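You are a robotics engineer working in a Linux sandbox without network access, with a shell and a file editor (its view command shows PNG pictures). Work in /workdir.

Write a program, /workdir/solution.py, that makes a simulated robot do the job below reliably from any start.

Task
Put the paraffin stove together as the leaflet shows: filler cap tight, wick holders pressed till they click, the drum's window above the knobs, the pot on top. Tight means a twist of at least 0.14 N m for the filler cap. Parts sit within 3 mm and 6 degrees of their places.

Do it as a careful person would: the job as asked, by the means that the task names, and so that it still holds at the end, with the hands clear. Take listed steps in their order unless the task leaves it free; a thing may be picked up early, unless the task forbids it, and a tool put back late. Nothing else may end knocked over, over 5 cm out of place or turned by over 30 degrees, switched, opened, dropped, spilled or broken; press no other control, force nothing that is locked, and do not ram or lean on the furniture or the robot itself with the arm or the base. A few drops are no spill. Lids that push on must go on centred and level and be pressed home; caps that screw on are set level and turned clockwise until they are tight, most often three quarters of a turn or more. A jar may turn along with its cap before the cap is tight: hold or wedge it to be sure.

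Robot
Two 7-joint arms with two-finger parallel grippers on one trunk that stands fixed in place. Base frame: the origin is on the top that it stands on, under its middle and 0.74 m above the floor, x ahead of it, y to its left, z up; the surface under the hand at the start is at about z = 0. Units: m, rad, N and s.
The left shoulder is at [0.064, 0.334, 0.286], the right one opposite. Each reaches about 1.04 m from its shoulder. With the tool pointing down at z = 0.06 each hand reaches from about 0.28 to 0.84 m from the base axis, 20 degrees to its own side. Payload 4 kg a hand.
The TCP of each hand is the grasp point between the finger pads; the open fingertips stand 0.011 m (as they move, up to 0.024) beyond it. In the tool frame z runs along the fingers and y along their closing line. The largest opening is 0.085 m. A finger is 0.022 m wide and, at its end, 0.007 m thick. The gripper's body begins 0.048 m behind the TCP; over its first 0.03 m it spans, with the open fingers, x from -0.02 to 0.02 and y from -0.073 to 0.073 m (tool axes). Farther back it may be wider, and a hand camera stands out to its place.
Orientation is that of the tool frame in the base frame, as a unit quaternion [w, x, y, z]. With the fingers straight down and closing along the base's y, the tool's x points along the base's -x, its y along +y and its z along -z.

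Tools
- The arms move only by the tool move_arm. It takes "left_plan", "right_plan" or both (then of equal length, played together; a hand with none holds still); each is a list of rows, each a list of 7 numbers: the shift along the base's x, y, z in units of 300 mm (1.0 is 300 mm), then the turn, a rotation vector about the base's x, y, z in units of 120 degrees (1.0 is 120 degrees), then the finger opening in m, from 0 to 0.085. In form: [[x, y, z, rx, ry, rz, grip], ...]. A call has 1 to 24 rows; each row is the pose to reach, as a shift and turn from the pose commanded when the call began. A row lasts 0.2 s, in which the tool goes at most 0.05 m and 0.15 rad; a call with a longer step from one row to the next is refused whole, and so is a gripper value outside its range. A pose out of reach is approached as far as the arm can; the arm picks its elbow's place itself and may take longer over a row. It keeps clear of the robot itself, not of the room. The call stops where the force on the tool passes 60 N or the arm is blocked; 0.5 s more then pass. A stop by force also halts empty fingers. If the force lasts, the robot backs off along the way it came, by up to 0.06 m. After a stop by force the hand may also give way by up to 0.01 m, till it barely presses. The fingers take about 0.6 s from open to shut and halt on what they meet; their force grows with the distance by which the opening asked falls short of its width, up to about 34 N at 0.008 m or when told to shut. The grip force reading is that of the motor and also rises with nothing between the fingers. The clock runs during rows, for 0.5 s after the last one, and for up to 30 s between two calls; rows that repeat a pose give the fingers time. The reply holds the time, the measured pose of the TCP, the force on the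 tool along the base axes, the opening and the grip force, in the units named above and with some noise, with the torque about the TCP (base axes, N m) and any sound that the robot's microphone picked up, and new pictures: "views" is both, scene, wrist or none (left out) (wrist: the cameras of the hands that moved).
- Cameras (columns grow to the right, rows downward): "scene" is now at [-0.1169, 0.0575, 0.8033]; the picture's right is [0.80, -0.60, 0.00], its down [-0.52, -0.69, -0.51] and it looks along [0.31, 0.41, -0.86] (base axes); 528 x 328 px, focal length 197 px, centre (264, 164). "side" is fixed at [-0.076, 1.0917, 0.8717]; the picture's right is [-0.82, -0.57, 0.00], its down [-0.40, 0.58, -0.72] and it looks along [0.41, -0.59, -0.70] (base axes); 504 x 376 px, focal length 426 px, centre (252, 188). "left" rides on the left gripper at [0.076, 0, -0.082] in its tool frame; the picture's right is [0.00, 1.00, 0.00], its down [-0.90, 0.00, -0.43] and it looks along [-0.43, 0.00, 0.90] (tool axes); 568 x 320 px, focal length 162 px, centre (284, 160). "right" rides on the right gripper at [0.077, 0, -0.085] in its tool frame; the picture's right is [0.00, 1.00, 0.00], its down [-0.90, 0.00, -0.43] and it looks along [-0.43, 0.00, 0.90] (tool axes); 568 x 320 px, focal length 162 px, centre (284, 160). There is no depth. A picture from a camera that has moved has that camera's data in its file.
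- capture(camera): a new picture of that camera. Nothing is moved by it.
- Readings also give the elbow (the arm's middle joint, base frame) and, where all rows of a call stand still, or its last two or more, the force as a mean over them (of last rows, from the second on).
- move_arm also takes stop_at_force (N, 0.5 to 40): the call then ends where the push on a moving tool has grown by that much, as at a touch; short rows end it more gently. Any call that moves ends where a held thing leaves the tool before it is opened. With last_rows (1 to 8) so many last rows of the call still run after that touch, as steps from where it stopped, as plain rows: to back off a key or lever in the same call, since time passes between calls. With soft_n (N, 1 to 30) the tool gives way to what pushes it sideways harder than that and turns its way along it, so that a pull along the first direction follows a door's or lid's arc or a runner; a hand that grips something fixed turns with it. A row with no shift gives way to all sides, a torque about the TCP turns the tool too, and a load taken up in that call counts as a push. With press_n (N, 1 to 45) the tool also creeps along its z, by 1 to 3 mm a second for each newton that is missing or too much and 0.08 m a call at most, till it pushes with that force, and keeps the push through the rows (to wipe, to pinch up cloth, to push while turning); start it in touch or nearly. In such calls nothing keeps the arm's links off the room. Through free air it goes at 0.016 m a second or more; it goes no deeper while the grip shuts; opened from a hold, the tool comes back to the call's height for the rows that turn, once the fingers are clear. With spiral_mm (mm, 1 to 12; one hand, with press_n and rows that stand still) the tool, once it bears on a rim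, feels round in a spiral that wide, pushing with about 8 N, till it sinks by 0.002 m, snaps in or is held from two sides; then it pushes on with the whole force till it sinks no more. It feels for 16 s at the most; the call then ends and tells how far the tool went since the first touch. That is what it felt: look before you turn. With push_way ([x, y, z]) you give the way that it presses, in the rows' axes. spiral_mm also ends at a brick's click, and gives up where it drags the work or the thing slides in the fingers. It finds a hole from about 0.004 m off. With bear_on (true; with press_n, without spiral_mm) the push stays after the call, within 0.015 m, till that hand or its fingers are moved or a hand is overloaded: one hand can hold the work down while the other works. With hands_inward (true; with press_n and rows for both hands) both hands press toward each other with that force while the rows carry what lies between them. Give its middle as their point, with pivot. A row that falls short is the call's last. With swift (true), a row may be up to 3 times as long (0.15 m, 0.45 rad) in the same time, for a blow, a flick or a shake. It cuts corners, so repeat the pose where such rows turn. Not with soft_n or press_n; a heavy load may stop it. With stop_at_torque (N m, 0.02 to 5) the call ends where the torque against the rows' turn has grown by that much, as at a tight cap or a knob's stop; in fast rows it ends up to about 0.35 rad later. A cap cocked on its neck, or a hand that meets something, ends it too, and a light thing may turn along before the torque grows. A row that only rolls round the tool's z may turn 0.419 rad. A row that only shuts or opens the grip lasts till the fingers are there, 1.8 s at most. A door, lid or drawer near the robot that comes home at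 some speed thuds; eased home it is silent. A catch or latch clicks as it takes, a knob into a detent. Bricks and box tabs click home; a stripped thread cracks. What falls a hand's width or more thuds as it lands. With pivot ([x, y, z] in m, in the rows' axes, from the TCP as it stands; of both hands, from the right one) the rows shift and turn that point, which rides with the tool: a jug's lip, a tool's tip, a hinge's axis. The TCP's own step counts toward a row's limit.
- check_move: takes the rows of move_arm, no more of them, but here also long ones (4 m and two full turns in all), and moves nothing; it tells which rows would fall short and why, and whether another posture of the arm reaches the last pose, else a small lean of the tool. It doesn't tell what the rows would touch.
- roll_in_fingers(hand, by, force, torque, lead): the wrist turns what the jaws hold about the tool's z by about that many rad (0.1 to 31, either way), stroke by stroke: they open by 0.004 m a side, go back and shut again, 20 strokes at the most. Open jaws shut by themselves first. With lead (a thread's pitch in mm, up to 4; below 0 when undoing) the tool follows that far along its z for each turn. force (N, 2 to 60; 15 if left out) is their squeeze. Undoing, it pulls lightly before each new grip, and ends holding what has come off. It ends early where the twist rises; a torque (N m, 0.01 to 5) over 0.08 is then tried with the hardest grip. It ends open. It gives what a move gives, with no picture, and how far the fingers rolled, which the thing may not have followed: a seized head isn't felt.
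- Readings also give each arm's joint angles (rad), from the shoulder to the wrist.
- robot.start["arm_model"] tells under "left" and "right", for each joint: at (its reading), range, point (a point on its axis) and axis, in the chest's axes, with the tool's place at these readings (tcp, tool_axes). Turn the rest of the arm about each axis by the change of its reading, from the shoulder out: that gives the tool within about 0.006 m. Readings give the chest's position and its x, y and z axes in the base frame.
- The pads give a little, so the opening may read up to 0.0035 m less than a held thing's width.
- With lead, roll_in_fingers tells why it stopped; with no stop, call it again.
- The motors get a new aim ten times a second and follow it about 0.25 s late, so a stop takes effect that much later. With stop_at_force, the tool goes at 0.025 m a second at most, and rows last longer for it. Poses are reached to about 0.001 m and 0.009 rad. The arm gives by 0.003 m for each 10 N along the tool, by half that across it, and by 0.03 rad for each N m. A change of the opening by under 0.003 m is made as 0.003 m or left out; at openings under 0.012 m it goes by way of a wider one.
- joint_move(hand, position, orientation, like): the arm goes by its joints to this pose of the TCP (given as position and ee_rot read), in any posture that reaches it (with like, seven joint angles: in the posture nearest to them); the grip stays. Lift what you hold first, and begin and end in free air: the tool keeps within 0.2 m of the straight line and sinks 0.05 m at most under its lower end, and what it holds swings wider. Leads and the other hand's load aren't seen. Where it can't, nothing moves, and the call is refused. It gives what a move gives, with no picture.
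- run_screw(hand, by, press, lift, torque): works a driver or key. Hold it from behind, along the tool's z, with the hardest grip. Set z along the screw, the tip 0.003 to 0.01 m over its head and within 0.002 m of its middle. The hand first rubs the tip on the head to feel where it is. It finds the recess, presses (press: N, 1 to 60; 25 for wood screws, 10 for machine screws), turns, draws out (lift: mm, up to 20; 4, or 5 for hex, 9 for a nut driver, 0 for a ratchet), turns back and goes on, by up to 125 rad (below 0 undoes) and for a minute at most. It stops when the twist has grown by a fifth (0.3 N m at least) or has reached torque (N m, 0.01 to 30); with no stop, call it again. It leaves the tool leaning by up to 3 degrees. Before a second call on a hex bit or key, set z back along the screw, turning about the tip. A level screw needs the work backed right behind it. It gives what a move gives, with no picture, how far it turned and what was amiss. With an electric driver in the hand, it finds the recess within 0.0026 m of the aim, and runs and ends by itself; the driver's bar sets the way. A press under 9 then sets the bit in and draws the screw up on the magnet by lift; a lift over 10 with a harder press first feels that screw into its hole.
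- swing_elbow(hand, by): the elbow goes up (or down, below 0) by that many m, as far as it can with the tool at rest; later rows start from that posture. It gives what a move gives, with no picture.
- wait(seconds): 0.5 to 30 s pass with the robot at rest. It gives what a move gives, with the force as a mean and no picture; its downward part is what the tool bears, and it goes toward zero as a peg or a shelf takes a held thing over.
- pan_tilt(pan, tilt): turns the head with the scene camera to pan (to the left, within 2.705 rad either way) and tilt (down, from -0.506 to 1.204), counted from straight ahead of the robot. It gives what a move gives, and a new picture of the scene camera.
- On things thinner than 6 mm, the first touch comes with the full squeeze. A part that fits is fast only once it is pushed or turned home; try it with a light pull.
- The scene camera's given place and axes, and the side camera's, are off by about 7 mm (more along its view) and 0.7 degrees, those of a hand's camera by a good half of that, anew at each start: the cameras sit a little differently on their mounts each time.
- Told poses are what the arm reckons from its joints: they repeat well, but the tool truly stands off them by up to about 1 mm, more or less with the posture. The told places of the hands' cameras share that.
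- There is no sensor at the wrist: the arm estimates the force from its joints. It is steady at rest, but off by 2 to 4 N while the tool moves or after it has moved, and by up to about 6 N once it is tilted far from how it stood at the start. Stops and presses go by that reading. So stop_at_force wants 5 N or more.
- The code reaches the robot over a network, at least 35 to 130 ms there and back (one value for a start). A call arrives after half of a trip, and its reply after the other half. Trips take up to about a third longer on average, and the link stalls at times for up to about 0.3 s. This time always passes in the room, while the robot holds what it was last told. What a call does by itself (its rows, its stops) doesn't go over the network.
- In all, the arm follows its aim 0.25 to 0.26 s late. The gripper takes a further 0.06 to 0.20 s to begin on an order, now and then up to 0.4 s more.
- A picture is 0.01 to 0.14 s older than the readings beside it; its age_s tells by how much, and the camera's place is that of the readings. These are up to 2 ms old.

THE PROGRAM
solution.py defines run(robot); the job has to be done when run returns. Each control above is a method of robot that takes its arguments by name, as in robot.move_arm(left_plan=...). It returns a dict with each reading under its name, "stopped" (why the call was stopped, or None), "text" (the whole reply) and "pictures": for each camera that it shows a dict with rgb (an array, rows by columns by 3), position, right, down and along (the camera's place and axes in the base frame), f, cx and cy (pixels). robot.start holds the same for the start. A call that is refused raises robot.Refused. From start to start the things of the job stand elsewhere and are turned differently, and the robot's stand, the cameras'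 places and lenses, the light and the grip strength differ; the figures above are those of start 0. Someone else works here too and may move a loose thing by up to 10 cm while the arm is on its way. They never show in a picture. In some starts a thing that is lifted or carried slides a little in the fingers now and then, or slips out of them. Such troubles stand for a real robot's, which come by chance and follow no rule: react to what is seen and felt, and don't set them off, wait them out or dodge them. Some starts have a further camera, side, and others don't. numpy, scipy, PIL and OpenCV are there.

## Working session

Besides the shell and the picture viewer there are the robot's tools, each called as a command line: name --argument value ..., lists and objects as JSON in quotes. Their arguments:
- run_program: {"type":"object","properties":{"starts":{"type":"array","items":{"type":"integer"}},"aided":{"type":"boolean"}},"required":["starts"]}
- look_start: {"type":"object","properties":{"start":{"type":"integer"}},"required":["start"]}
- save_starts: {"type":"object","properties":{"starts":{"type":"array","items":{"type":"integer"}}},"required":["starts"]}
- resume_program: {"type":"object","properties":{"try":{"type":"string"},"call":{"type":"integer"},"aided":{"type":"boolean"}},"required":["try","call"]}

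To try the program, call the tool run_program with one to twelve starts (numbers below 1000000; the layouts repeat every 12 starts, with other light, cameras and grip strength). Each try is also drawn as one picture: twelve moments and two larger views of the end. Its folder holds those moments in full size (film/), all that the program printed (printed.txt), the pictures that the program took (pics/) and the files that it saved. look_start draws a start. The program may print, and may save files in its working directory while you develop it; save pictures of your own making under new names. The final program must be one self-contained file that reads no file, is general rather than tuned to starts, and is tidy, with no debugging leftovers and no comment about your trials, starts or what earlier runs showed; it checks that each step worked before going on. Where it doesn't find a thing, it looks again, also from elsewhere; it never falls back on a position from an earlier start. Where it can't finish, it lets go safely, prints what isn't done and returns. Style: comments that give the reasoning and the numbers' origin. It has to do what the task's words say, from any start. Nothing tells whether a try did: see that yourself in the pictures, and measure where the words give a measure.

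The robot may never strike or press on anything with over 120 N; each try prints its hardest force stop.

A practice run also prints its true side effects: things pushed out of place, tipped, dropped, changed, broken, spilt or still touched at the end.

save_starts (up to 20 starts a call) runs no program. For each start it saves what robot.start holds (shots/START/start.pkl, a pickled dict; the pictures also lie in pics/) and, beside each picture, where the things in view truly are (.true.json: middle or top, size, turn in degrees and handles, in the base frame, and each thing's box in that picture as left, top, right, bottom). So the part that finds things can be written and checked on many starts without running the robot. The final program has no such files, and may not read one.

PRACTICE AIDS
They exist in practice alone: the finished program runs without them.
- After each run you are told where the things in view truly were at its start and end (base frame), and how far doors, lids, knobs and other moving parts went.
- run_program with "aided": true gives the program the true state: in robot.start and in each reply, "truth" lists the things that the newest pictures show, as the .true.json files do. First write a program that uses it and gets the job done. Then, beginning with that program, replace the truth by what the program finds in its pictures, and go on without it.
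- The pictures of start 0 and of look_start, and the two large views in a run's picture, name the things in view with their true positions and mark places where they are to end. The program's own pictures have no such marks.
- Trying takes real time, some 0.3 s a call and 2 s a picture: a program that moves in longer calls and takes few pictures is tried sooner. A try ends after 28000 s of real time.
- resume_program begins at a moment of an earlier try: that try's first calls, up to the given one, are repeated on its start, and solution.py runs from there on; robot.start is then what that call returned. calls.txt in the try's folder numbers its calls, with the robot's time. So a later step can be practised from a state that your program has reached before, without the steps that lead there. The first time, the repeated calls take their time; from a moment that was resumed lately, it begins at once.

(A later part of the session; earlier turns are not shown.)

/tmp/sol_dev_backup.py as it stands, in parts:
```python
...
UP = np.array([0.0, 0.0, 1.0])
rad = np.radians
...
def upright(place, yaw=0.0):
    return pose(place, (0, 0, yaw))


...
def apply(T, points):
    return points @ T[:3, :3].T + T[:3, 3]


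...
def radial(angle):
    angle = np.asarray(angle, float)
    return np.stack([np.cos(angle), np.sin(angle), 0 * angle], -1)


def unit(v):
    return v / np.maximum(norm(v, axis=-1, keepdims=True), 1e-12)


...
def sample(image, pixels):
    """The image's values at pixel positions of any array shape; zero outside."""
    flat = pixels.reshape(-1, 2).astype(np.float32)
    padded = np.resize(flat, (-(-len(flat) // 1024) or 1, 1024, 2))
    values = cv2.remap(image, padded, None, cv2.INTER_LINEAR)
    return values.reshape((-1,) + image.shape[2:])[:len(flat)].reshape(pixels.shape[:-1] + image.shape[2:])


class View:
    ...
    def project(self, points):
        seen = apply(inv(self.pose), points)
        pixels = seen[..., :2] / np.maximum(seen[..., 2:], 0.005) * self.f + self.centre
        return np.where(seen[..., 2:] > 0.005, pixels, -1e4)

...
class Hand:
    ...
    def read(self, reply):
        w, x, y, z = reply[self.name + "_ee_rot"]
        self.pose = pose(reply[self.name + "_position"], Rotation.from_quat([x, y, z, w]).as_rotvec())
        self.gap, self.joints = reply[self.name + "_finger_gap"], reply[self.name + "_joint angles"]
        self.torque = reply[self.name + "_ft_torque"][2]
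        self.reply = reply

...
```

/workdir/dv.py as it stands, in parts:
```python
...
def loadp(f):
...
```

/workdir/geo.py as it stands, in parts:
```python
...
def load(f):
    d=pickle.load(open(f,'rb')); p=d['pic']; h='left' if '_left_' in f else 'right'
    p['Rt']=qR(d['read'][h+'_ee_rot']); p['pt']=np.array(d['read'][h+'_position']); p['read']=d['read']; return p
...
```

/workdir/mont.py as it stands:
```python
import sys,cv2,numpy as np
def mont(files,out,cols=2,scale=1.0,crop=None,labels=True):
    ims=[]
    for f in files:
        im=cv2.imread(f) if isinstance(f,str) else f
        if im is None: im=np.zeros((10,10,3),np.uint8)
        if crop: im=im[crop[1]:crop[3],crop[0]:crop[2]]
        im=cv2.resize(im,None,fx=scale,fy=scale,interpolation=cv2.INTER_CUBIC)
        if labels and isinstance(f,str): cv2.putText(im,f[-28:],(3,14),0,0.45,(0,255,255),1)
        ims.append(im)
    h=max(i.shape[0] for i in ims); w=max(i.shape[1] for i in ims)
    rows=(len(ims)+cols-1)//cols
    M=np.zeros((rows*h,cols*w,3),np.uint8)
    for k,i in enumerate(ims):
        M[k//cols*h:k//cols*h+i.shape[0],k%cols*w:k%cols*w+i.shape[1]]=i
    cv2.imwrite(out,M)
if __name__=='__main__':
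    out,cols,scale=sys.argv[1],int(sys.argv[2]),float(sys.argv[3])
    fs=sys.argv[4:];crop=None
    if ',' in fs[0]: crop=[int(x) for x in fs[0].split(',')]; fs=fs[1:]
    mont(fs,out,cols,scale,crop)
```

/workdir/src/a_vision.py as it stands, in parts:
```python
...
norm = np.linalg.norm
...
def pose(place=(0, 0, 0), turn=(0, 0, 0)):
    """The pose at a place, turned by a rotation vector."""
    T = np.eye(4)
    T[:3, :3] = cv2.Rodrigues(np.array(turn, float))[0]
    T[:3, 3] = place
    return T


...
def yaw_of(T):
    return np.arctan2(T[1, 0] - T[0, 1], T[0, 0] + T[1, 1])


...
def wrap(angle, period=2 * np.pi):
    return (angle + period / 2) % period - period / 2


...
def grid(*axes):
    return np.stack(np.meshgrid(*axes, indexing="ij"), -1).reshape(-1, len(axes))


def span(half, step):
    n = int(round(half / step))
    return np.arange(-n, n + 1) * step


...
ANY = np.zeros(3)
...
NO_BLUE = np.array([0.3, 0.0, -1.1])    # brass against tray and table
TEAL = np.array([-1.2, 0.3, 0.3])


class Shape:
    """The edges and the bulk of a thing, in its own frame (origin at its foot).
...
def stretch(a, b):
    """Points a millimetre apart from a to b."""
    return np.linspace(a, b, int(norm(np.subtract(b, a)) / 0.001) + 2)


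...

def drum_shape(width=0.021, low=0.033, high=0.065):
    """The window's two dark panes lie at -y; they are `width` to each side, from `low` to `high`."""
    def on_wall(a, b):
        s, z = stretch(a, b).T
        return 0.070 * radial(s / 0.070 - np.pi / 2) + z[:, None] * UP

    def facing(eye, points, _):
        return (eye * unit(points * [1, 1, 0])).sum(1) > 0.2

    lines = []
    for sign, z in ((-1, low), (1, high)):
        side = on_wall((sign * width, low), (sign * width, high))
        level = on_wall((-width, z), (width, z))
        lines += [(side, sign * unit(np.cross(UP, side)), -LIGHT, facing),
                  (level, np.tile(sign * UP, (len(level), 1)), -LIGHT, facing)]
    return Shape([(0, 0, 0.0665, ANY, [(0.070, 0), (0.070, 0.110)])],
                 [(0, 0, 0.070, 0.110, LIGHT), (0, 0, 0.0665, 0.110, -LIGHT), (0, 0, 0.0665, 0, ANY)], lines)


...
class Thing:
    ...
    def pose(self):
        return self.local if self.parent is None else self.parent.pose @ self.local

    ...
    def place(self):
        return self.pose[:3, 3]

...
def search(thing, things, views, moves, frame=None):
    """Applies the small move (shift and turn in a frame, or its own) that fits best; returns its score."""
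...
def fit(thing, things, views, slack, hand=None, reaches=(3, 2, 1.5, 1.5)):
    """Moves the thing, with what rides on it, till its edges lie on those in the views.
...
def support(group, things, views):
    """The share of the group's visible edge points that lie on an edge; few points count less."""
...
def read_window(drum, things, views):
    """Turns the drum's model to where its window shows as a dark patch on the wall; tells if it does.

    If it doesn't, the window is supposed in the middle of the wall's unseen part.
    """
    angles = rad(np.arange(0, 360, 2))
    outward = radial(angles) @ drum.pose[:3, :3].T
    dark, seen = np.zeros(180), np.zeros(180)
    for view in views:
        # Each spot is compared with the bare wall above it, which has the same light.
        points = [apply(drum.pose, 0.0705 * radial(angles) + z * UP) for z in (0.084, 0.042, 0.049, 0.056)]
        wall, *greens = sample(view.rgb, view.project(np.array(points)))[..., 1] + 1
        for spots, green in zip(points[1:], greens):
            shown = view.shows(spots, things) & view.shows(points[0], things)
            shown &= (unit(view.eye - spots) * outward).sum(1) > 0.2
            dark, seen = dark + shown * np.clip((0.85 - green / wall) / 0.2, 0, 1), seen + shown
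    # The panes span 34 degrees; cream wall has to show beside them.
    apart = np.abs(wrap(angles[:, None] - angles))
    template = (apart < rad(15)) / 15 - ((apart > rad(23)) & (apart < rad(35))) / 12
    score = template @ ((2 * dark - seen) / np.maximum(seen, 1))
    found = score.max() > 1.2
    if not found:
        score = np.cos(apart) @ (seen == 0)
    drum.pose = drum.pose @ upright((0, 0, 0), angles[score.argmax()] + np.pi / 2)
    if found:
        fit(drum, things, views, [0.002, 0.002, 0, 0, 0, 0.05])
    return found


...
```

resume_program --try "015_start7" --call 34

```text
start 7: the program ran to its end; ended at 128 s after 21 calls; force stops 0; side effects: stove wick0 is still touched; picture: runs/017_start7/film.png
truly, at the start (base frame, m): stove tank middle [0.242, 0.008, 0.039], turned -63.0 degrees; flame cap middle [0.269, -0.23, 0.034], turned -94.0 degrees; flame cap middle [0.264, -0.3, 0.034], turned -94.0 degrees; flame cap middle [0.259, -0.369, 0.034], turned -94.0 degrees; stove drum middle [0.351, 0.409, 0.061], turned -36.0 degrees; pot grate middle [0.221, 0.295, 0.017], turned -86.0 degrees; stone dizi pot middle [0.361, -0.349, 0.06], turned -94.0 degrees; wick holder middle [0.194, -0.225, 0.024], turned -94.0 degrees; wick holder middle [0.189, -0.294, 0.024], turned -94.0 degrees; wick holder middle [0.184, -0.364, 0.024], turned -94.0 degrees; filler cap middle [0.215, -0.424, 0.017], turned -94.0 degrees; stove leaflet middle [0.624, -0.072, 0.133], turned -90.0 degrees; right stove tray middle [0.317, -0.327, 0.007], turned -94.0 degrees; yellow t-shirt middle [0.151, -0.609, 0.033], its own corners (two of the hem, then the upper outer ends) [[0.087, -0.604, 0.001], [0.125, -0.614, 0.001], [0.176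, -0.702, 0.001], [0.101, -0.53, 0.001]], the middle of its top edge [0.248, -0.625, 0.002], 22% lying open
truly, at the end (base frame, m): stove tank middle [0.242, 0.008, 0.039], turned -63.0 degrees; flame cap middle [0.269, -0.23, 0.034], turned -94.0 degrees; flame cap middle [0.264, -0.3, 0.034], turned -94.0 degrees; flame cap middle [0.259, -0.369, 0.034], turned -94.0 degrees; stove drum middle [0.351, 0.409, 0.061], turned -36.0 degrees; pot grate middle [0.221, 0.295, 0.017], turned -86.0 degrees; stone dizi pot middle [0.361, -0.349, 0.06], turned -94.0 degrees; wick holder middle [0.302, -0.301, 0.335], turned -131.0 degrees; wick holder middle [0.189, -0.294, 0.024], turned -94.0 degrees; wick holder middle [0.184, -0.364, 0.024], turned -94.0 degrees; filler cap middle [0.215, -0.424, 0.017], turned -94.0 degrees; right stove tray middle [0.317, -0.327, 0.007], turned -94.0 degrees
 [ 0.63  0.03  0.    2.09 -0.03  1.38 -0.09] got [ 2.23 -0.03  1.64  2.12  0.01  1.38 -0.07] err [-0.2  0.   0.2] 0.032 None
swing 0.9 [ 2.22 -0.03  1.63  2.12  0.01  1.38 -0.08] [ 0.63  0.03  0.    2.09 -0.03  1.38 -0.09] [0. 0. 0.] None
    time: 85.1; left_position: [0.2286, 0.62, 0.36]; left_ee_rot: [0.0, 0.867, 0.498, 0.001]; left_contact_force: [2.5, -1.2, 0.1]; left_ft_torque: [0.12, 0.3
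jm dt 4.7 dq 0.08 like [ 0.63  0.03  0.    2.09 -0.03  1.38 -0.09] got [ 2.15 -0.02  1.56  2.12  0.01  1.38 -0.07] err [-0.1 -0.3  0.7] 0.032 None
rows [ 1.96 -0.26  1.09  1.86  0.1   1.73 -0.39] [ 0.63 -0.07  0.    1.84 -0.03  1.72 -0.1 ] err [ 0.4  0.  -0.4] elbow drop 0.012
jm dt 4.1 dq 1.28 like [ 0.63 -0.07  0.    1.84 -0.03  1.72 -0.1 ] got [ 0.69 -0.07  0.07  1.84 -0.02  1.72 -0.09] err [-0.2 -0.1  0. ] 0.032 None
rows [ 0.64  0.36  0.05  2.35 -0.06  0.78 -0.02] [ 0.63  0.36  0.    2.36 -0.05  0.78 -0.07] err [-0.5 -0.3  0.1] elbow drop 0.001
rows [ 0.64  0.11  0.04  2.19 -0.03  1.19 -0.06] [ 0.63  0.11  0.    2.2  -0.04  1.19 -0.08] err [ 0.4  0.6 -0.1] elbow drop 0.000
rows [ 0.92 -0.15 -0.29  2.43  0.36  0.97  1.1 ] [ 1.31 -0.14  0.    2.44  0.39  1.    1.01] err [ 0.3 -0.4  0.1] elbow drop 0.001
swing 0.9 [ 0.92 -0.15 -0.29  2.43  0.36  0.97  1.1 ] [ 1.3  -0.14  0.    2.44  0.39  1.    1.01] [0.1 0.  0.1] None
    time: 105.5; left_position: [0.2286, 0.62, 0.3601]; left_ee_rot: [0.0, 0.867, 0.498, 0.001]; left_contact_force: [2.4, -0.9, 0.3]; left_ft_torque: [0.1, 0
rows [ 0.4   0.02  0.16  2.3  -0.25  1.12 -0.56] [ 0.27  0.02  0.    2.3  -0.26  1.11 -0.6 ] err [-0.3  0.1 -0.2] elbow drop -0.000
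jm dt 1.3 dq 0.00 like [ 0.27  0.02  0.    2.3  -0.26  1.11 -0.6 ] got [ 0.4   0.02  0.16  2.29 -0.25  1.12 -0.56] err [ 0.   0.1 -0.1] 0.032 None
jm dt 1.2 dq 0.00 like [ 0.27  0.02  0.    2.3  -0.26  1.11 -0.6 ] got [ 0.4   0.02  0.16  2.29 -0.25  1.12 -0.56] err [0. 0. 0.] 0.032 None
jm dt 3.4 dq 1.06 like [-0.37  0.37  0.    1.26 -0.    1.51 -0.78] got [-0.35  0.38  0.04  1.24 -0.01  1.52 -0.75] err [-0.2 -0.5 -0.4] 0.032 None
jm dt 3.8 dq 1.07 like [ 0.75 -0.16  0.    1.91 -0.04  1.09  0.12] got [ 0.72 -0.16  0.    1.91 -0.05  1.1   0.16] err [-0.3  0.   0.3] 0.032 None
jm dt 3.2 dq 0.97 like [ 0.08  0.59  0.    0.96  0.07  1.31 -0.23] got [ 0.09  0.6   0.02  0.94  0.06  1.31 -0.22] err [ 0.1 -0.5 -0.4] 0.032 None
jm dt 3.1 dq 0.93 like [ 0.14 -0.18  0.    1.88 -0.    1.44 -0.28] got [ 0.08 -0.17 -0.03  1.87 -0.01  1.44 -0.25] err [-0.3 -0.5 -0.5] 0.032 None
```

```bash
cd /workdir; head -12 runs/017_start7/printed.txt | cut -c1-220; grep -A3 CHECK runs/015_start4/log.txt | head -2; grep 'another posture' runs/015_start4/replies.txt | head -2
```

```text
[ 2.88 -0.64  2.    2.38  0.58  0.93 -0.82] [ 0.2  -0.22  0.1 ]
refused it found no way there; nothing moved
swing 1.4 [ 2.98 -0.52  2.21  2.38  0.45  0.85 -0.62] [ 0.63  0.36  0.    2.36 -0.05  0.78 -0.07] [0.  0.4 0. ] None
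    time: 77.1; left_position: [0.2285, 0.62, 0.3601]; left_ee_rot: [0.0, 0.867, 0.498, 0.001]; left_contact_force: [2.4, -1.1, 0.3]; left_ft_torque: [0.13, 0
refused it found no way there; nothing moved
rows [ 2.24 -0.1   1.58  2.12  0.06  1.38 -0.17] [ 0.63  0.03  0.    2.09 -0.03  1.38 -0.09] err [-0.4 -0.3 -0.7] elbow drop 0.002
jm dt 5.1 dq 0.10 like [ 0.63  0.03  0.    2.09 -0.03  1.38 -0.09] got [ 2.23 -0.03  1.64  2.12  0.01  1.38 -0.07] err [-0.2  0.   0.2] 0.032 None
swing 0.9 [ 2.22 -0.03  1.63  2.12  0.01  1.38 -0.08] [ 0.63  0.03  0.    2.09 -0.03  1.38 -0.09] [0. 0. 0.] None
    time: 85.1; left_position: [0.2286, 0.62, 0.36]; left_ee_rot: [0.0, 0.867, 0.498, 0.001]; left_contact_force: [2.5, -1.2, 0.1]; left_ft_torque: [0.12, 0.3
jm dt 4.7 dq 0.08 like [ 0.63  0.03  0.    2.09 -0.03  1.38 -0.09] got [ 2.15 -0.02  1.56  2.12  0.01  1.38 -0.07] err [-0.1 -0.3  0.7] 0.032 None
rows [ 1.96 -0.26  1.09  1.86  0.1   1.73 -0.39] [ 0.63 -0.07  0.    1.84 -0.03  1.72 -0.1 ] err [ 0.4  0.  -0.4] elbow drop 0.012
jm dt 4.1 dq 1.28 like [ 0.63 -0.07  0.    1.84 -0.03  1.72 -0.1 ] got [ 0.69 -0.07  0.07  1.84 -0.02  1.72 -0.09] err [-0.2 -0.1  0. ] 0.032 None
  462.8 c268 CHECK right hand would fall short: row 1 (row 1: joint 7 at its end (1 is at the shoulder); short by 0.05 m and 0.052 rad; another posture of the arm reaches the last pose)
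  462.8 c269 track drum [ 0.876 -0.092  0.006] moved [-3.2 10.1] 0.87 T[ 1.1  1.1 -0. ] yaw -124.0
right hand would fall short: row 1 (row 1: joint 7 at its end (1 is at the shoulder); short by 0.05 m and 0.052 rad; another posture of the arm reaches the last pose)
right hand would fall short: row 1 (row 1: joint 7 at its end (1 is at the shoulder); short by 0.054 m and 0.07 rad; another posture of the arm reaches the last pose)
```

```bash
cd /workdir; cp /tmp/sol_dev_backup.py solution.py; for d in runs/013_start1 runs/014_start2 runs/015_*; do echo $d; grep -E 'window|inspect drum|hold.*yaw' $d/log.txt | sed -E 's/ +/ /g' | cut -c1-150 | grep -vE 'pic ' | head -9; done 2>/dev/null | head -80
```

```text
runs/013_start1
 460.4 c272 window True -32.2 T[-0.6 0.5 0. ] yaw 0.8
 482.0 c286 hold [0.67, 0.92] [0.1 0.9 0.6] [-0.1 0. -0. ] T[-0.5 -0.1 -0. ] yaw 1.1 tilt 1 L[ 0.4 -67.3 51. ]
 484.9 c290 hold [1.01, 0.9] [0. 0. 0.] [ 0. -0. -0.] T[ 0. -0.4 0.5] yaw 0.6 L[ -0.1 -67.7 51.5]
 497.1 c296 window True -92.6 T[-0.4 0.8 0. ] yaw 0.4
 497.1 c296 inspect drum [-0.8 1. ] turn 0.6 0.8 T[-0.4 0.8 0. ] yaw 0.4
 517.7 c309 hold [0.61, 0.73] [0.6 0.2 0.5] [ 0. -0.5 -0.1] T[-0. -0.5 0.1] yaw 0.1 L[ 0.4 -0.2 16. ]
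 520.8 c313 hold [0.83, 0.75] [0. 0. 0.] [ 0. -0. -0.] T[-0.3 -0.5 -0.6] yaw 0.7 L[ 0.7 -0.1 15.3]
runs/014_start2
runs/015_start10
 451.4 c271 window True -45.7 T[-0.5 -0.5 0. ] yaw 1.3
 470.0 c283 hold [0.55, 0.92] [-0.7 0.9 0.2] [-0.2 -0. 0. ] T[-0.3 -1. 0.5] yaw 0.2 tilt 1 L[ -0.1 -68. 50.6]
~ 471.9 c286 hold [1.01, 0.89] [0. 0. 0.] [ 0. -0. 0.] T[-0.6 -0.7 -0.2] yaw 0.6 L[ 0. -67.7 50. ]
 485.2 c293 window True -92.9 T[0.7 0.7 0. ] yaw 1.1
~ 485.2 c293 inspect drum [-1.6 0.4] turn 0.4 0.86 T[0.7 0.7 0. ] yaw 1.2
 505.1 c305 hold [0.55, 0.83] [-0.2 0.9 -0.1] [ 0.1 -0. -0.9] T[ 0.4 -0.7 -0.1] yaw 0.9 L[-0.2 0.1 16.2]
~ 506.5 c308 hold [0.99, 0.84] [0. 0. 0.] [-0. 0. 0.] T[ 0.4 -0.6 0.1] yaw 0.8 L[-0.3 0.1 16.4]
runs/015_start11
 402.0 c247 window True -48.8 T[-1.2 0.7 0. ] yaw -2.8
 422.6 c261 hold [0.45, 0.89] [-0.5 -0.9 4.2] [ 0.6 -0.4 0. ] T[ 1.1 -1. 0.2] yaw -0.4 tilt 1 L[-1.2 67.2 54.6]
~ 424.8 c264 hold [1.02, 0.9] [0. 0. 0.] [-0. 0. -0.] T[ 0.8 -0.8 0.8] yaw -0.4 L[-0.8 67.3 55.1]
~ 426.7 c267 hold [1.03, 0.91] [0. 0. 0.] [-0. 0. -0.] T[ 0.8 -0.7 -0.4] yaw -0.4 L[-0.8 67.3 54. ]
 441.0 c275 window True -84.4 T[-0.5 0.7 0. ] yaw -3.4
 441.0 c275 inspect drum [0.1 0.4] turn 2.9 0.84 T[-0.5 0.7 0. ] yaw -3.4
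 465.7 c289 hold [0.39, 0.4, 0.77] [-1.8 0.1 2.1] [ 0.4 -10.1 -0.1] T[ 0.5 -0.4 -0.7] yaw 0.4 tilt 9 L[-0. -0. 17.8]
~ 468.0 c291 hold [0.94, 0.83] [0. 0. 0.] [ 0. -0. 0.] T[ 0.6 -0.2 0.1] yaw 0.4 tilt 1 L[ 0. 0.2 18.5]
~ 469.9 c294 hold [0.97, 0.84] [0. 0. 0.] [ 0. -0. 0.] T[ 1. -0.2 -0.5] yaw 0.5 tilt 1 L[-0.3 0.3 17.8]
runs/015_start3
 381.8 c228 window True -49.3 T[0.2 0.4 0. ] yaw -4.3
 403.2 c242 hold [0.8, 0.91] [ 0.6 0.5 -0.1] [-0.2 -0.1 0. ] T[ 1.1 -0.1 -0.2] yaw -3.4 L[ -0. -68.2 50.2]
~ 405.1 c245 hold [1.01, 0.89] [0. 0. 0.] [0. 0. 0.] T[ 0.9 -0.4 0.5] yaw -2.9 L[ 0.3 -68.4 50.9]
 418.2 c252 window True -80.4 T[0. 0.3 0. ] yaw -3.4
~ 418.2 c252 inspect drum [0.1 0.7] turn 0.8 0.83 T[0. 0.3 0. ] yaw -3.4
~ 438.6 c265 hold [0.9, 0.8] [0. 0. 0.] [-0. 0. -0.] T[ 0.7 -0. 0.1] yaw 0.2 L[ 0.1 -0.5 15.6]
 441.5 c269 hold [0.9, 0.82] [0. 0. 0.] [-0. 0. -0.] T[ 1.6 -0.4 0.2] yaw 0.2 L[-0.3 -1.3 15.7]
runs/015_start4
 427.1 c249 window False 94.0 T[ 0.5 -0.4 0. ] yaw -123.0
 432.0 c251 window False 94.0 T[ 0.5 -0.4 -0. ] yaw -123.0
 435.0 c253 window False 94.0 T[ 0.5 -0.4 -0. ] yaw -123.0
 437.9 c255 window False 94.0 T[ 0.5 -0.4 -0. ] yaw -123.0
 445.9 c260 window False -82.0 T[ 1.5 1.3 -0. ] yaw 61.0
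 450.8 c262 window False 92.0 T[ 1.2 -0.9 -0. ] yaw -125.0
 455.8 c264 window False 92.0 T[ 1.2 1. -0. ] yaw -125.0
 458.7 c266 window False 92.0 T[ 1.2 1. -0. ] yaw -125.0
 480.4 c284 hold [0.4, 0.89] [-1.1 -0.2 -1.8] [-0.2 -0. -0.1] T[-0.6 0.3 1.1] yaw -122.8 L[-22.3 67.7 43.5]
runs/015_start5
 396.7 c242 window True -36.6 T[0.2 0.1 0. ] yaw -0.6
~ 417.4 c255 hold [0.95, 0.89] [0. 0. 0.] [-0. 0. 0.] T[-0. 0.2 0.4] yaw 0.2 L[ -0.5 -67.9 50.7]
~ 420.3 c259 hold [0.94, 0.86] [0. 0. 0.] [-0. 0. 0.] T[0.3 0.4 0.2] yaw 0.2 tilt 1 L[ -0.8 -67.8 50.5]
 434.3 c267 window True -91.0 T[ 0. -1. 0.] yaw 0.0
~ 434.3 c267 inspect drum [-0.4 -0.1] turn 0.5 0.9 T[ 0. -1. 0.] yaw 0.0
~ 456.4 c281 hold [0.91, 0.8] [0. 0. 0.] [ 0. -0. -0.] T[ 0.3 -0.6 -0.6] yaw 0.5 L[-0. -0.6 14.7]
~ 457.7 c284 hold [0.9, 0.8] [0. 0. 0.] [ 0. -0. -0.] T[ 0.2 -0.4 -0.1] yaw 0.5 L[ 0. -0.4 15.2]
runs/015_start7
```

```bash
cd /workdir; cat dv.py | head -30; ls runs/015_start3/o/*window*.jpg runs/015_start11/o/*window*.jpg runs/015_start4/o/*window*.jpg; python3 mont.py v/w.png 2 1.5 340,60,800,420 runs/015_start3/o/*window*.jpg runs/015_start11/o/*window*.jpg
```

```text
"dev helpers for the vision module"
import pickle,glob,sys
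exec(open('/workdir/src/a_vision.py').read())
from mont import mont
class H:
    def __init__(s,mount): s.mount=mount; s.calibrated=True
def rd_pose(rd,h):
    q=rd[h+'_ee_rot'];T=np.eye(4);T[:3,:3]=Rotation.from_quat(q[1:]+q[:1]).as_matrix();T[:3,3]=rd[h+'_position'];return T
def loadv(pat,hand):
    out=[]
    for f in sorted(glob.glob(pat)):
        d=pickle.load(open(f,'rb'));h='left' if '_left_' in f else 'right'
        hand.pose=rd_pose(d['read'],h);hand.gap=d['read'][h+'_finger_gap']
        if hand.mount is None: hand.mount=inv(hand.pose)@told_pose(d['pic'])
        v=View(d['pic'],hand);v.name=f;v.raw=d['pic']['rgb'];out.append(v)
    return out
def draw(view,group,things,size=400,mask=False,text=''):
    e=Edges(view,group,things)
    if len(e.points)==0 : return np.zeros((size,size,3),np.uint8)
    lo,hi=e.pixels.min(0),e.pixels.max(0);c=(lo+hi)/2;half=max((hi-lo).max()/2*1.15+6,20);s=size/2/half
    M=np.array([[s,0,size/2-s*c[0]],[0,s,size/2-s*c[1]]])
    src=np.clip(255*(view.rgb/255)**0.8,0,255)
    if mask: src=src+(1-view.open[...,None])*np.array([0,0,70])
    im=np.ascontiguousarray(np.clip(cv2.warpAffine(src,M,(size,size),flags=cv2.INTER_CUBIC),0,255).astype(np.uint8)[:,:,::-1])
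    o,g=e.match(2.5)
    for u,a,b in zip(e.pixels,o,g):
        p=M@np.r_[u,1];cv2.circle(im,tuple(np.round(p*16).astype(int)),16,(0,0,255) if abs(a)<0.9 and b>7 else (255,0,255),-1,cv2.LINE_AA,4)
    cv2.putText(im,text,(3,14),0,0.45,(0,255,255),1)
    return im
def loadp(f):
runs/015_start11/o/052_window.jpg
runs/015_start11/o/061_window.jpg
runs/015_start3/o/052_window.jpg
runs/015_start3/o/060_window.jpg
runs/015_start4/o/052_window.jpg
runs/015_start4/o/054_window.jpg
runs/015_start4/o/056_window.jpg
runs/015_start4/o/058_window.jpg
runs/015_start4/o/061_window.jpg
runs/015_start4/o/063_window.jpg
runs/015_start4/o/065_window.jpg
runs/015_start4/o/067_window.jpg
runs/015_start4/o/077_window.jpg
runs/015_start4/o/079_window.jpg
runs/015_start4/o/081_window.jpg
```

View /workdir/v/w.png

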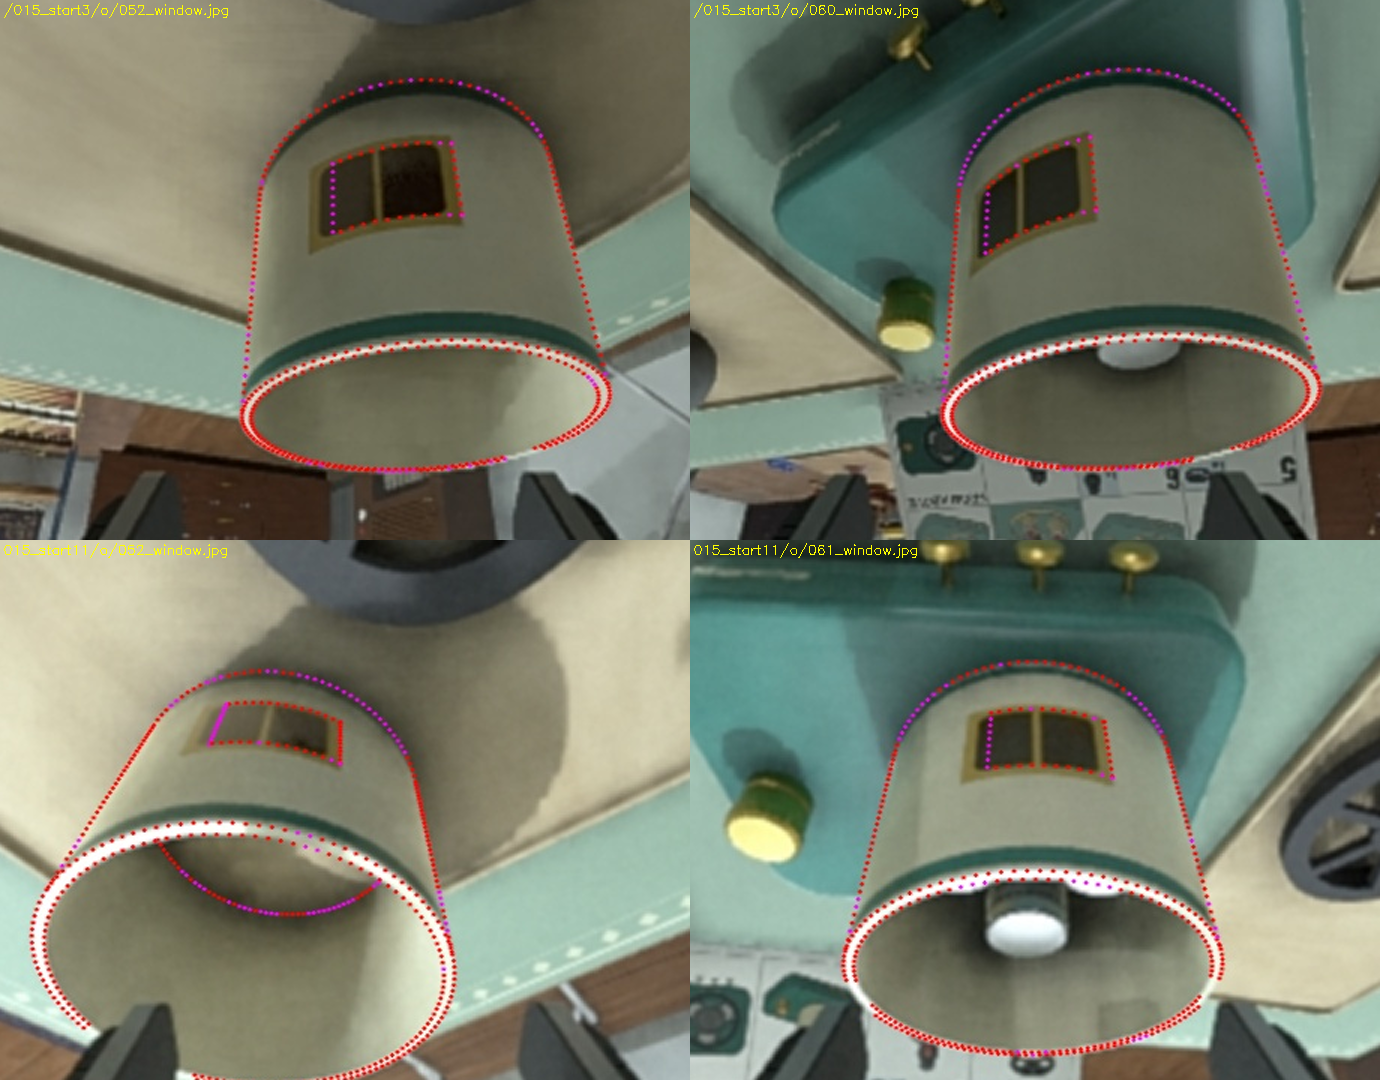

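```bash
cd /workdir; sed -n '30,60p' dv.py; cat > t_win.py <<'EOF'
from dv import *
fs=sorted(glob.glob('runs/01[35]_start*/o/*window.pkl'))
ims=[];prof=[]
for f in fs:
    view,things=loadp(f)[:2]; d=pickle.load(open(f,'rb'))
    drum=[t for t in things if t.kind=='drum'][0]
    tr=[x for x in d['truth'] if x['name'].endswith('drum')]
    if not tr: continue
    T=upright(drum.place,rad(tr[0]['yaw']))
    a=rad(np.arange(-40,40.1,0.25)); z=np.arange(0.09,0.01,-0.0003)
    P=apply(T,0.070*radial(a-np.pi/2)[None]+z[:,None,None]*UP)
    if (unit(view.eye-P[130,160])@(T[:3,:3]@[0,-1,0]))<0.3: continue
    im=sample(view.rgb,view.project(P)); im=im/np.median(im[20:40,:,1])*160
    ims.append(np.clip(im,0,255).astype(np.uint8)[:,:,::-1].copy()); prof.append(im)
    cv2.putText(ims[-1],f[5:22],(3,14),0,0.45,(0,255,255),1)
m=np.mean(prof,0); ims.append(m.astype(np.uint8)[:,:,::-1])
while len(ims)%4: ims.append(0*ims[0])
cv2.imwrite('v/w.png',np.vstack([np.hstack(ims[i:i+4]) for i in range(0,len(ims),4)]))
h=m[110:160].mean(0); v=m[:,np.r_[115:145,175:205]].mean(1)
for name,p,x in(('h',h,a*0.07),('v',v,z)):
    for cname,c in(('R',[1,0,0]),('B',[0,0,1])):
        g=np.gradient(p@c); print(name,cname,[(round(x[i]*1000,1),round(g[i],1)) for i in range(1,len(g)-1) if abs(g[i])>1.5 and abs(g[i])>=max(abs(g[i-1]),abs(g[i+1]))])
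print(h[[20,80,130,160]].round())
EOF
python3 t_win.py
```

```text
def loadp(f):
    "a view and the things from a dev-run pickle"
    d=pickle.load(open(f,'rb'));v=View.__new__(View)
    v.rgb=d['rgb'].astype(np.float32);v.f=d['f'];v.centre=d['centre'];v.base=d['base'];v.open=d['open'].astype(np.float32);v.masks={}
    h=H(d['mount']);h.pose=d['base'];h.gap=d['gap'];v.hand=h;v.truth=d['truth'];v.name=f
    things=[Thing(k,T) for k,T,_,_ in d['things']]
    for t,(k,T,p,g) in zip(things,d['things']):
        if p=='tank': t.attach(things[0])
        if p=='hand': t.attach(h)
    v.group=[t for t,x in zip(things,d['things']) if x[3]]
    return v,things
np.set_printoptions(suppress=True,linewidth=200,precision=4,legacy='1.25')
h R [(-25.4, -3.7), (-21.1, -8.1), (-1.2, 7.5), (1.8, -6.7), (21.4, 6.5), (25.4, 3.0), (26.0, 3.0)]
h B [(-25.4, -6.7), (-21.1, -4.1), (-1.2, 4.4), (1.8, -3.7), (21.7, 3.6), (25.4, 5.3), (26.0, 5.3)]
v R [(69.6, -4.7), (65.1, -9.6), (33.6, 6.4), (29.4, 2.7)]
v B [(69.3, -7.7), (65.1, -5.8), (33.6, 4.4), (29.4, 4.6)]
[[151. 153. 122.]
 [125. 116.  68.]
 [ 39.  35.  23.]
 [102.  91.  51.]]
```

View /workdir/v/w.png

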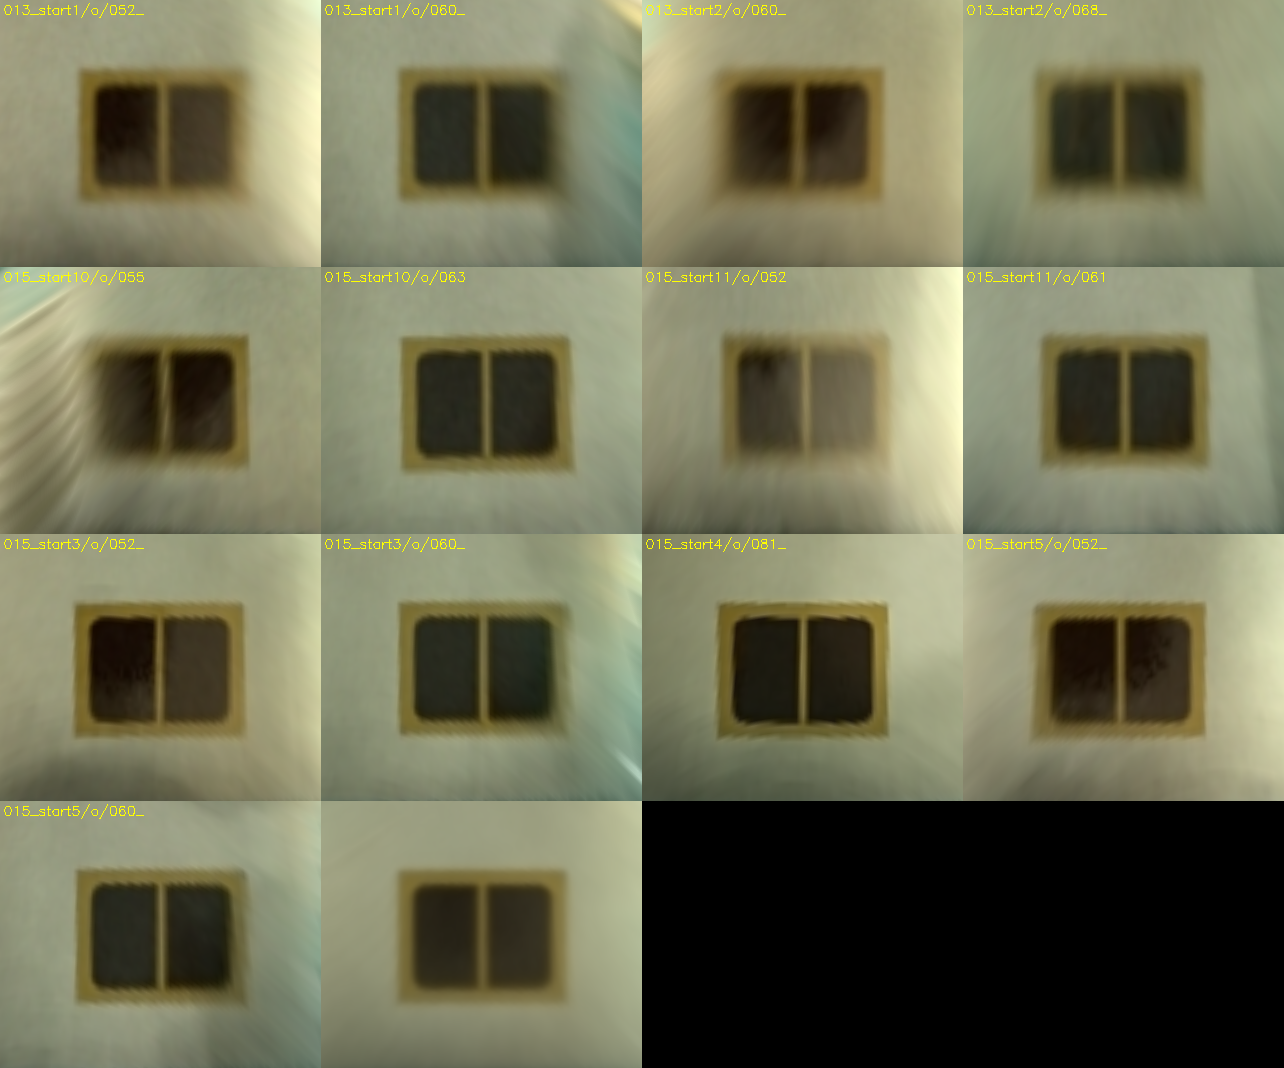

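```bash
cd /workdir; python3 - <<'EOF'
s=open('src/a_vision.py').read()
a=s.index('def drum_shape'); b=s.index('    return Shape([(0, 0, 0.0665, ANY')
s=s[:a]+'''def drum_shape():
    """The window lies at -y: a brass frame round two dark panes, as (from, to, foot, top) on the wall."""
    def on_wall(a, b):
        s, z = stretch(a, b).T
        return 0.070 * radial(s / 0.070 - np.pi / 2) + z[:, None] * UP

    def in_sight(eye, points, _):
        return (eye * unit(points * [1, 1, 0])).sum(1) > 0.2

    lines = []
    for left, right, low, high, contrast in ((-0.0255, 0.0255, 0.0294, 0.0695, FRAME),
                                             (-0.0212, -0.0015, 0.0336, 0.0651, PANE),
                                             (0.0015, 0.0212, 0.0336, 0.0651, PANE)):
        for sign, s, z in ((-1, left, low), (1, right, high)):
            side, level = on_wall((s, low), (s, high)), on_wall((left, z), (right, z))
            lines += [(side, sign * unit(np.cross(UP, side)), contrast, in_sight),
                      (level, np.tile(sign * UP, (len(level), 1)), contrast, in_sight)]
'''+s[b:]
s=s.replace('''TEAL = np.array([-1.2, 0.3, 0.3])
''','''TEAL = np.array([-1.2, 0.3, 0.3])
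FRAME = np.array([0.8, 0.0, -1.2])      # brass against cream; blind to the panes' edges beside it
PANE = np.array([-1.0, -0.3, 0.7])      # dark against brass; blind to the frame's edge
''')
s=s.replace('''    if found:
        fit(drum, things, views, [0.002, 0.002, 0, 0, 0, 0.05])''','''    if found:
        search(drum, things, views, grid(*[[0]] * 5, span(rad(10), rad(1))))
        fit(drum, things, views, [0.002, 0.002, 0, 0, 0, 0.05])''')
open('src/a_vision.py','w').write(s)
EOF
cat > t_win2.py <<'EOF'
from dv import *
fs=sorted(glob.glob('runs/01[3-9]_start*/o/*window.pkl')+glob.glob('runs/0[2-9]*_start*/o/*window.pkl'))
for f in fs:
    view,things=loadp(f)[:2]
    drum=[t for t in things if t.kind=='drum'][0]
    tr=[x for x in view.truth if x['name'].endswith('drum')]
    if not tr: continue
    w=rad(tr[0]['yaw'])-np.pi/2; e=view.eye-drum.place
    drum.pose=drum.pose@upright((0,0,0),1.0)
    found=read_window(drum,things,[view])
    print(f[5:25],'aspect %4.0f'%np.degrees(wrap(np.arctan2(e[1],e[0])-w)),'elev %3.0f'%np.degrees(np.arctan2(e[2]-drum.place[2]*0-0.05,norm(e[:2])-0.07)),found,'err %.1f'%np.degrees(wrap(yaw_of(drum.pose)-rad(tr[0]['yaw']))),round(support([drum],things,[view]),2))
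EOF
python3 t_win2.py
```

```text
013_start1/o/052_win aspect  -17 elev  47 True err 0.7 0.78
013_start1/o/060_win aspect  -24 elev  49 True err 0.4 0.83
013_start2/o/060_win aspect   23 elev  48 True err -0.9 0.88
013_start2/o/068_win aspect    0 elev  65 True err -1.1 0.8
015_start10/o/055_wi aspect   36 elev  50 True err 1.2 0.86
015_start10/o/063_wi aspect   -9 elev  47 True err 1.2 0.9
015_start11/o/052_wi aspect   -7 elev  67 True err 1.0 0.85
015_start11/o/061_wi aspect    2 elev  56 True err 0.4 0.89
015_start3/o/052_win aspect   -6 elev  47 True err -0.3 0.9
015_start3/o/060_win aspect  -22 elev  48 True err 0.5 0.88
015_start4/o/052_win aspect   58 elev  48 False err -121.7 0.81
015_start4/o/054_win aspect  164 elev 103 False err 26.3 0.51
015_start4/o/056_win aspect  164 elev 103 False err 26.3 0.49
015_start4/o/058_win aspect  163 elev 103 False err 26.3 0.52
015_start4/o/061_win aspect  163 elev 103 False err -149.7 0.45
015_start4/o/063_win aspect   56 elev  49 False err -125.7 0.81
015_start4/o/065_win aspect  162 elev 101 False err 24.3 0.54
015_start4/o/067_win aspect  161 elev 102 False err 24.3 0.51
015_start4/o/077_win aspect -103 elev  68 False err 76.9 0.83
015_start4/o/079_win aspect  118 elev  70 False err -61.0 0.8
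015_start4/o/081_win aspect    2 elev  47 True err 0.1 0.87
015_start5/o/052_win aspect   16 elev  48 True err -0.6 0.93
015_start5/o/060_win aspect  -19 elev  48 True err 0.1 0.92
```

```bash
cd /workdir; cat t_plan.py; grep -n 'posture\|twist' src/c_job.py src/d_dev.py | cut -c1-200
```

```text
import pickle,json,glob,time,os,sys
os.makedirs('/tmp/w',exist_ok=True)
exec(open('/workdir/solution.py').read())
from lib0 import Kin
class R_: 
    Refused=KeyError
os.chdir('/tmp/w');os.system('rm -f log.txt')
for s in range(12):
    r=R_();r.start=pickle.load(open(f'/workdir/shots/{s}/start.pkl','rb'));j=Job(r)
    if s==0:
        for h in j.hands:
            k=Kin(r.start,h.name)
            for az,yaw,lean,rr in((0,-90,-20,.45),(30,120,-30,.3),(-40,100,20,.6),(0,180,-30,.8),(0,60,-30,.15)):
                p=h.shoulder*[1,1,0]+rr*radial(rad(az))+.05*UP;T=pose(p)@facing(rad(yaw),rad(lean));e,w,b,tw=h.posture(T)
                q,er=k.ik(p,T[:3,:3],[h.side*rad(az),.4,0,1.6,0,1,h.side*tw]);print(h.name,np.round([b,h.side*tw],2),np.round(q[4:],2),round(er,3))
    V=[View(p,next((h for h in j.hands if h.name==n),None)) for n,p in r.start['pictures'].items() if n!='side']
    T={}
    for f in glob.glob(f'/workdir/shots/{s}/pics/*.true.json'):
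        d=json.load(open(f))
        for t in (d if isinstance(d,list) else d['things']): T[(t['name'],tuple(t['centre']))]=t
    for t in T.values():
        for kind in SHAPES:
            if t['name'].endswith(kind):
                P=upright((*t['centre'][:2],t['foot_top_z'][0]),rad(t['yaw']))
                if kind=='tank': P=P@pose((-.034,.0066,0))
                j.things.append(Thing(kind,P))
                if kind=='tank': j.tank=j.things[-1]
    j.room.carve(V);t0=time.time()
    rt=[]
    for h in j.hands:
        az=-h.side*rad(60);g=pose(h.shoulder*[1,1,0]+.33*radial(az)+.36*UP)@facing(az+np.pi,0)
        try: rt.append(len(j.room.route(h,g,OPEN)))
        except Trouble as e: rt.append('X')
        h.pose=g;h.joints=[0]*7
    j.room.heights[:]=0;j.room.heights[0,0]=.1;j.room.carve([])
    j.hand=j.hands[0];o=[]
    for kind,where in STEPS:
        c=[(j.plan(t,j.seat(kind,where)),t) for t in j.things if t.kind==kind and t not in j.done];(cost,h,g),t=min(c,key=lambda x:x[0][0])
        o.append('%s%.0f/%.0f'%(h.name[0],cost,np.degrees(np.arccos(-g[2,2]))));j.hand=h
        t.pose=j.seat(kind,where);t.attach(j.tank);j.done.append(t)
        if kind=='filler cap': h,g,sw=j.plan_stroke(t);o.append('[%s %.0f %.0f]'%(h.name[0],np.degrees(np.arccos(-g[2,2])),np.degrees(sw)))
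    print(s,np.round(colour_peaks('teal',.05,.18,V,2)[:,:2],2).tolist(),rt,' '.join(o),'%.0fs'%(time.time()-t0))
src/c_job.py:95:        for distance, twist in [(0.30, 0.0), (0.28, 1.7), (0.17, 1.7), (0.17, -1.7), (0.28, -1.7)] * 3:
src/c_job.py:96:            view = self.look(apply(tank.pose, np.array([0.025, 0, top - 0.02])), distance, twist=twist)
src/c_job.py:157:                    self.spot_parts([self.look(spot, 0.3, twist=twist) for twist in (-0.9, 0.9)], spot, 0.27)
src/c_job.py:182:                views = [self.look(place + offset, 0.3, twist=twist) for twist in (-0.9, 0.9)]
src/c_job.py:252:                    + 0.15 * np.abs(hand.posture(take)[3][:, :, None] - hand.posture(put)[3][:, None, :])
src/c_job.py:256:            log("  plan", part.kind, hand.name, round(float(cost.min()), 1), "lean", round(np.degrees(leans[row])), "twist", np.round([hand.posture(take[row, yaw])[3], hand.posture(pu
src/c_job.py:328:                        + 0.15 * np.abs(hand.posture(goals)[3] - hand.twist()))
src/c_job.py:330:                log("put", round(float(cost.min()), 1), "twist", round(float(hand.posture(goals[turn])[3]), 1), quiet=cost.min() < 6)  #DEV
src/c_job.py:441:        It is followed by a short twist; the reading at rest, less that with open fingers, is sure.
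src/d_dev.py:26:    log("move", h.name[0], np.round(h.pose[:3, 3], 3), "err", np.round(e, 1), "F", r[h.name + "_contact_force"], "gap", h.gap, "q", np.round(h.joints, 1), "tw %.1f" % h.posture(h.pose)
```

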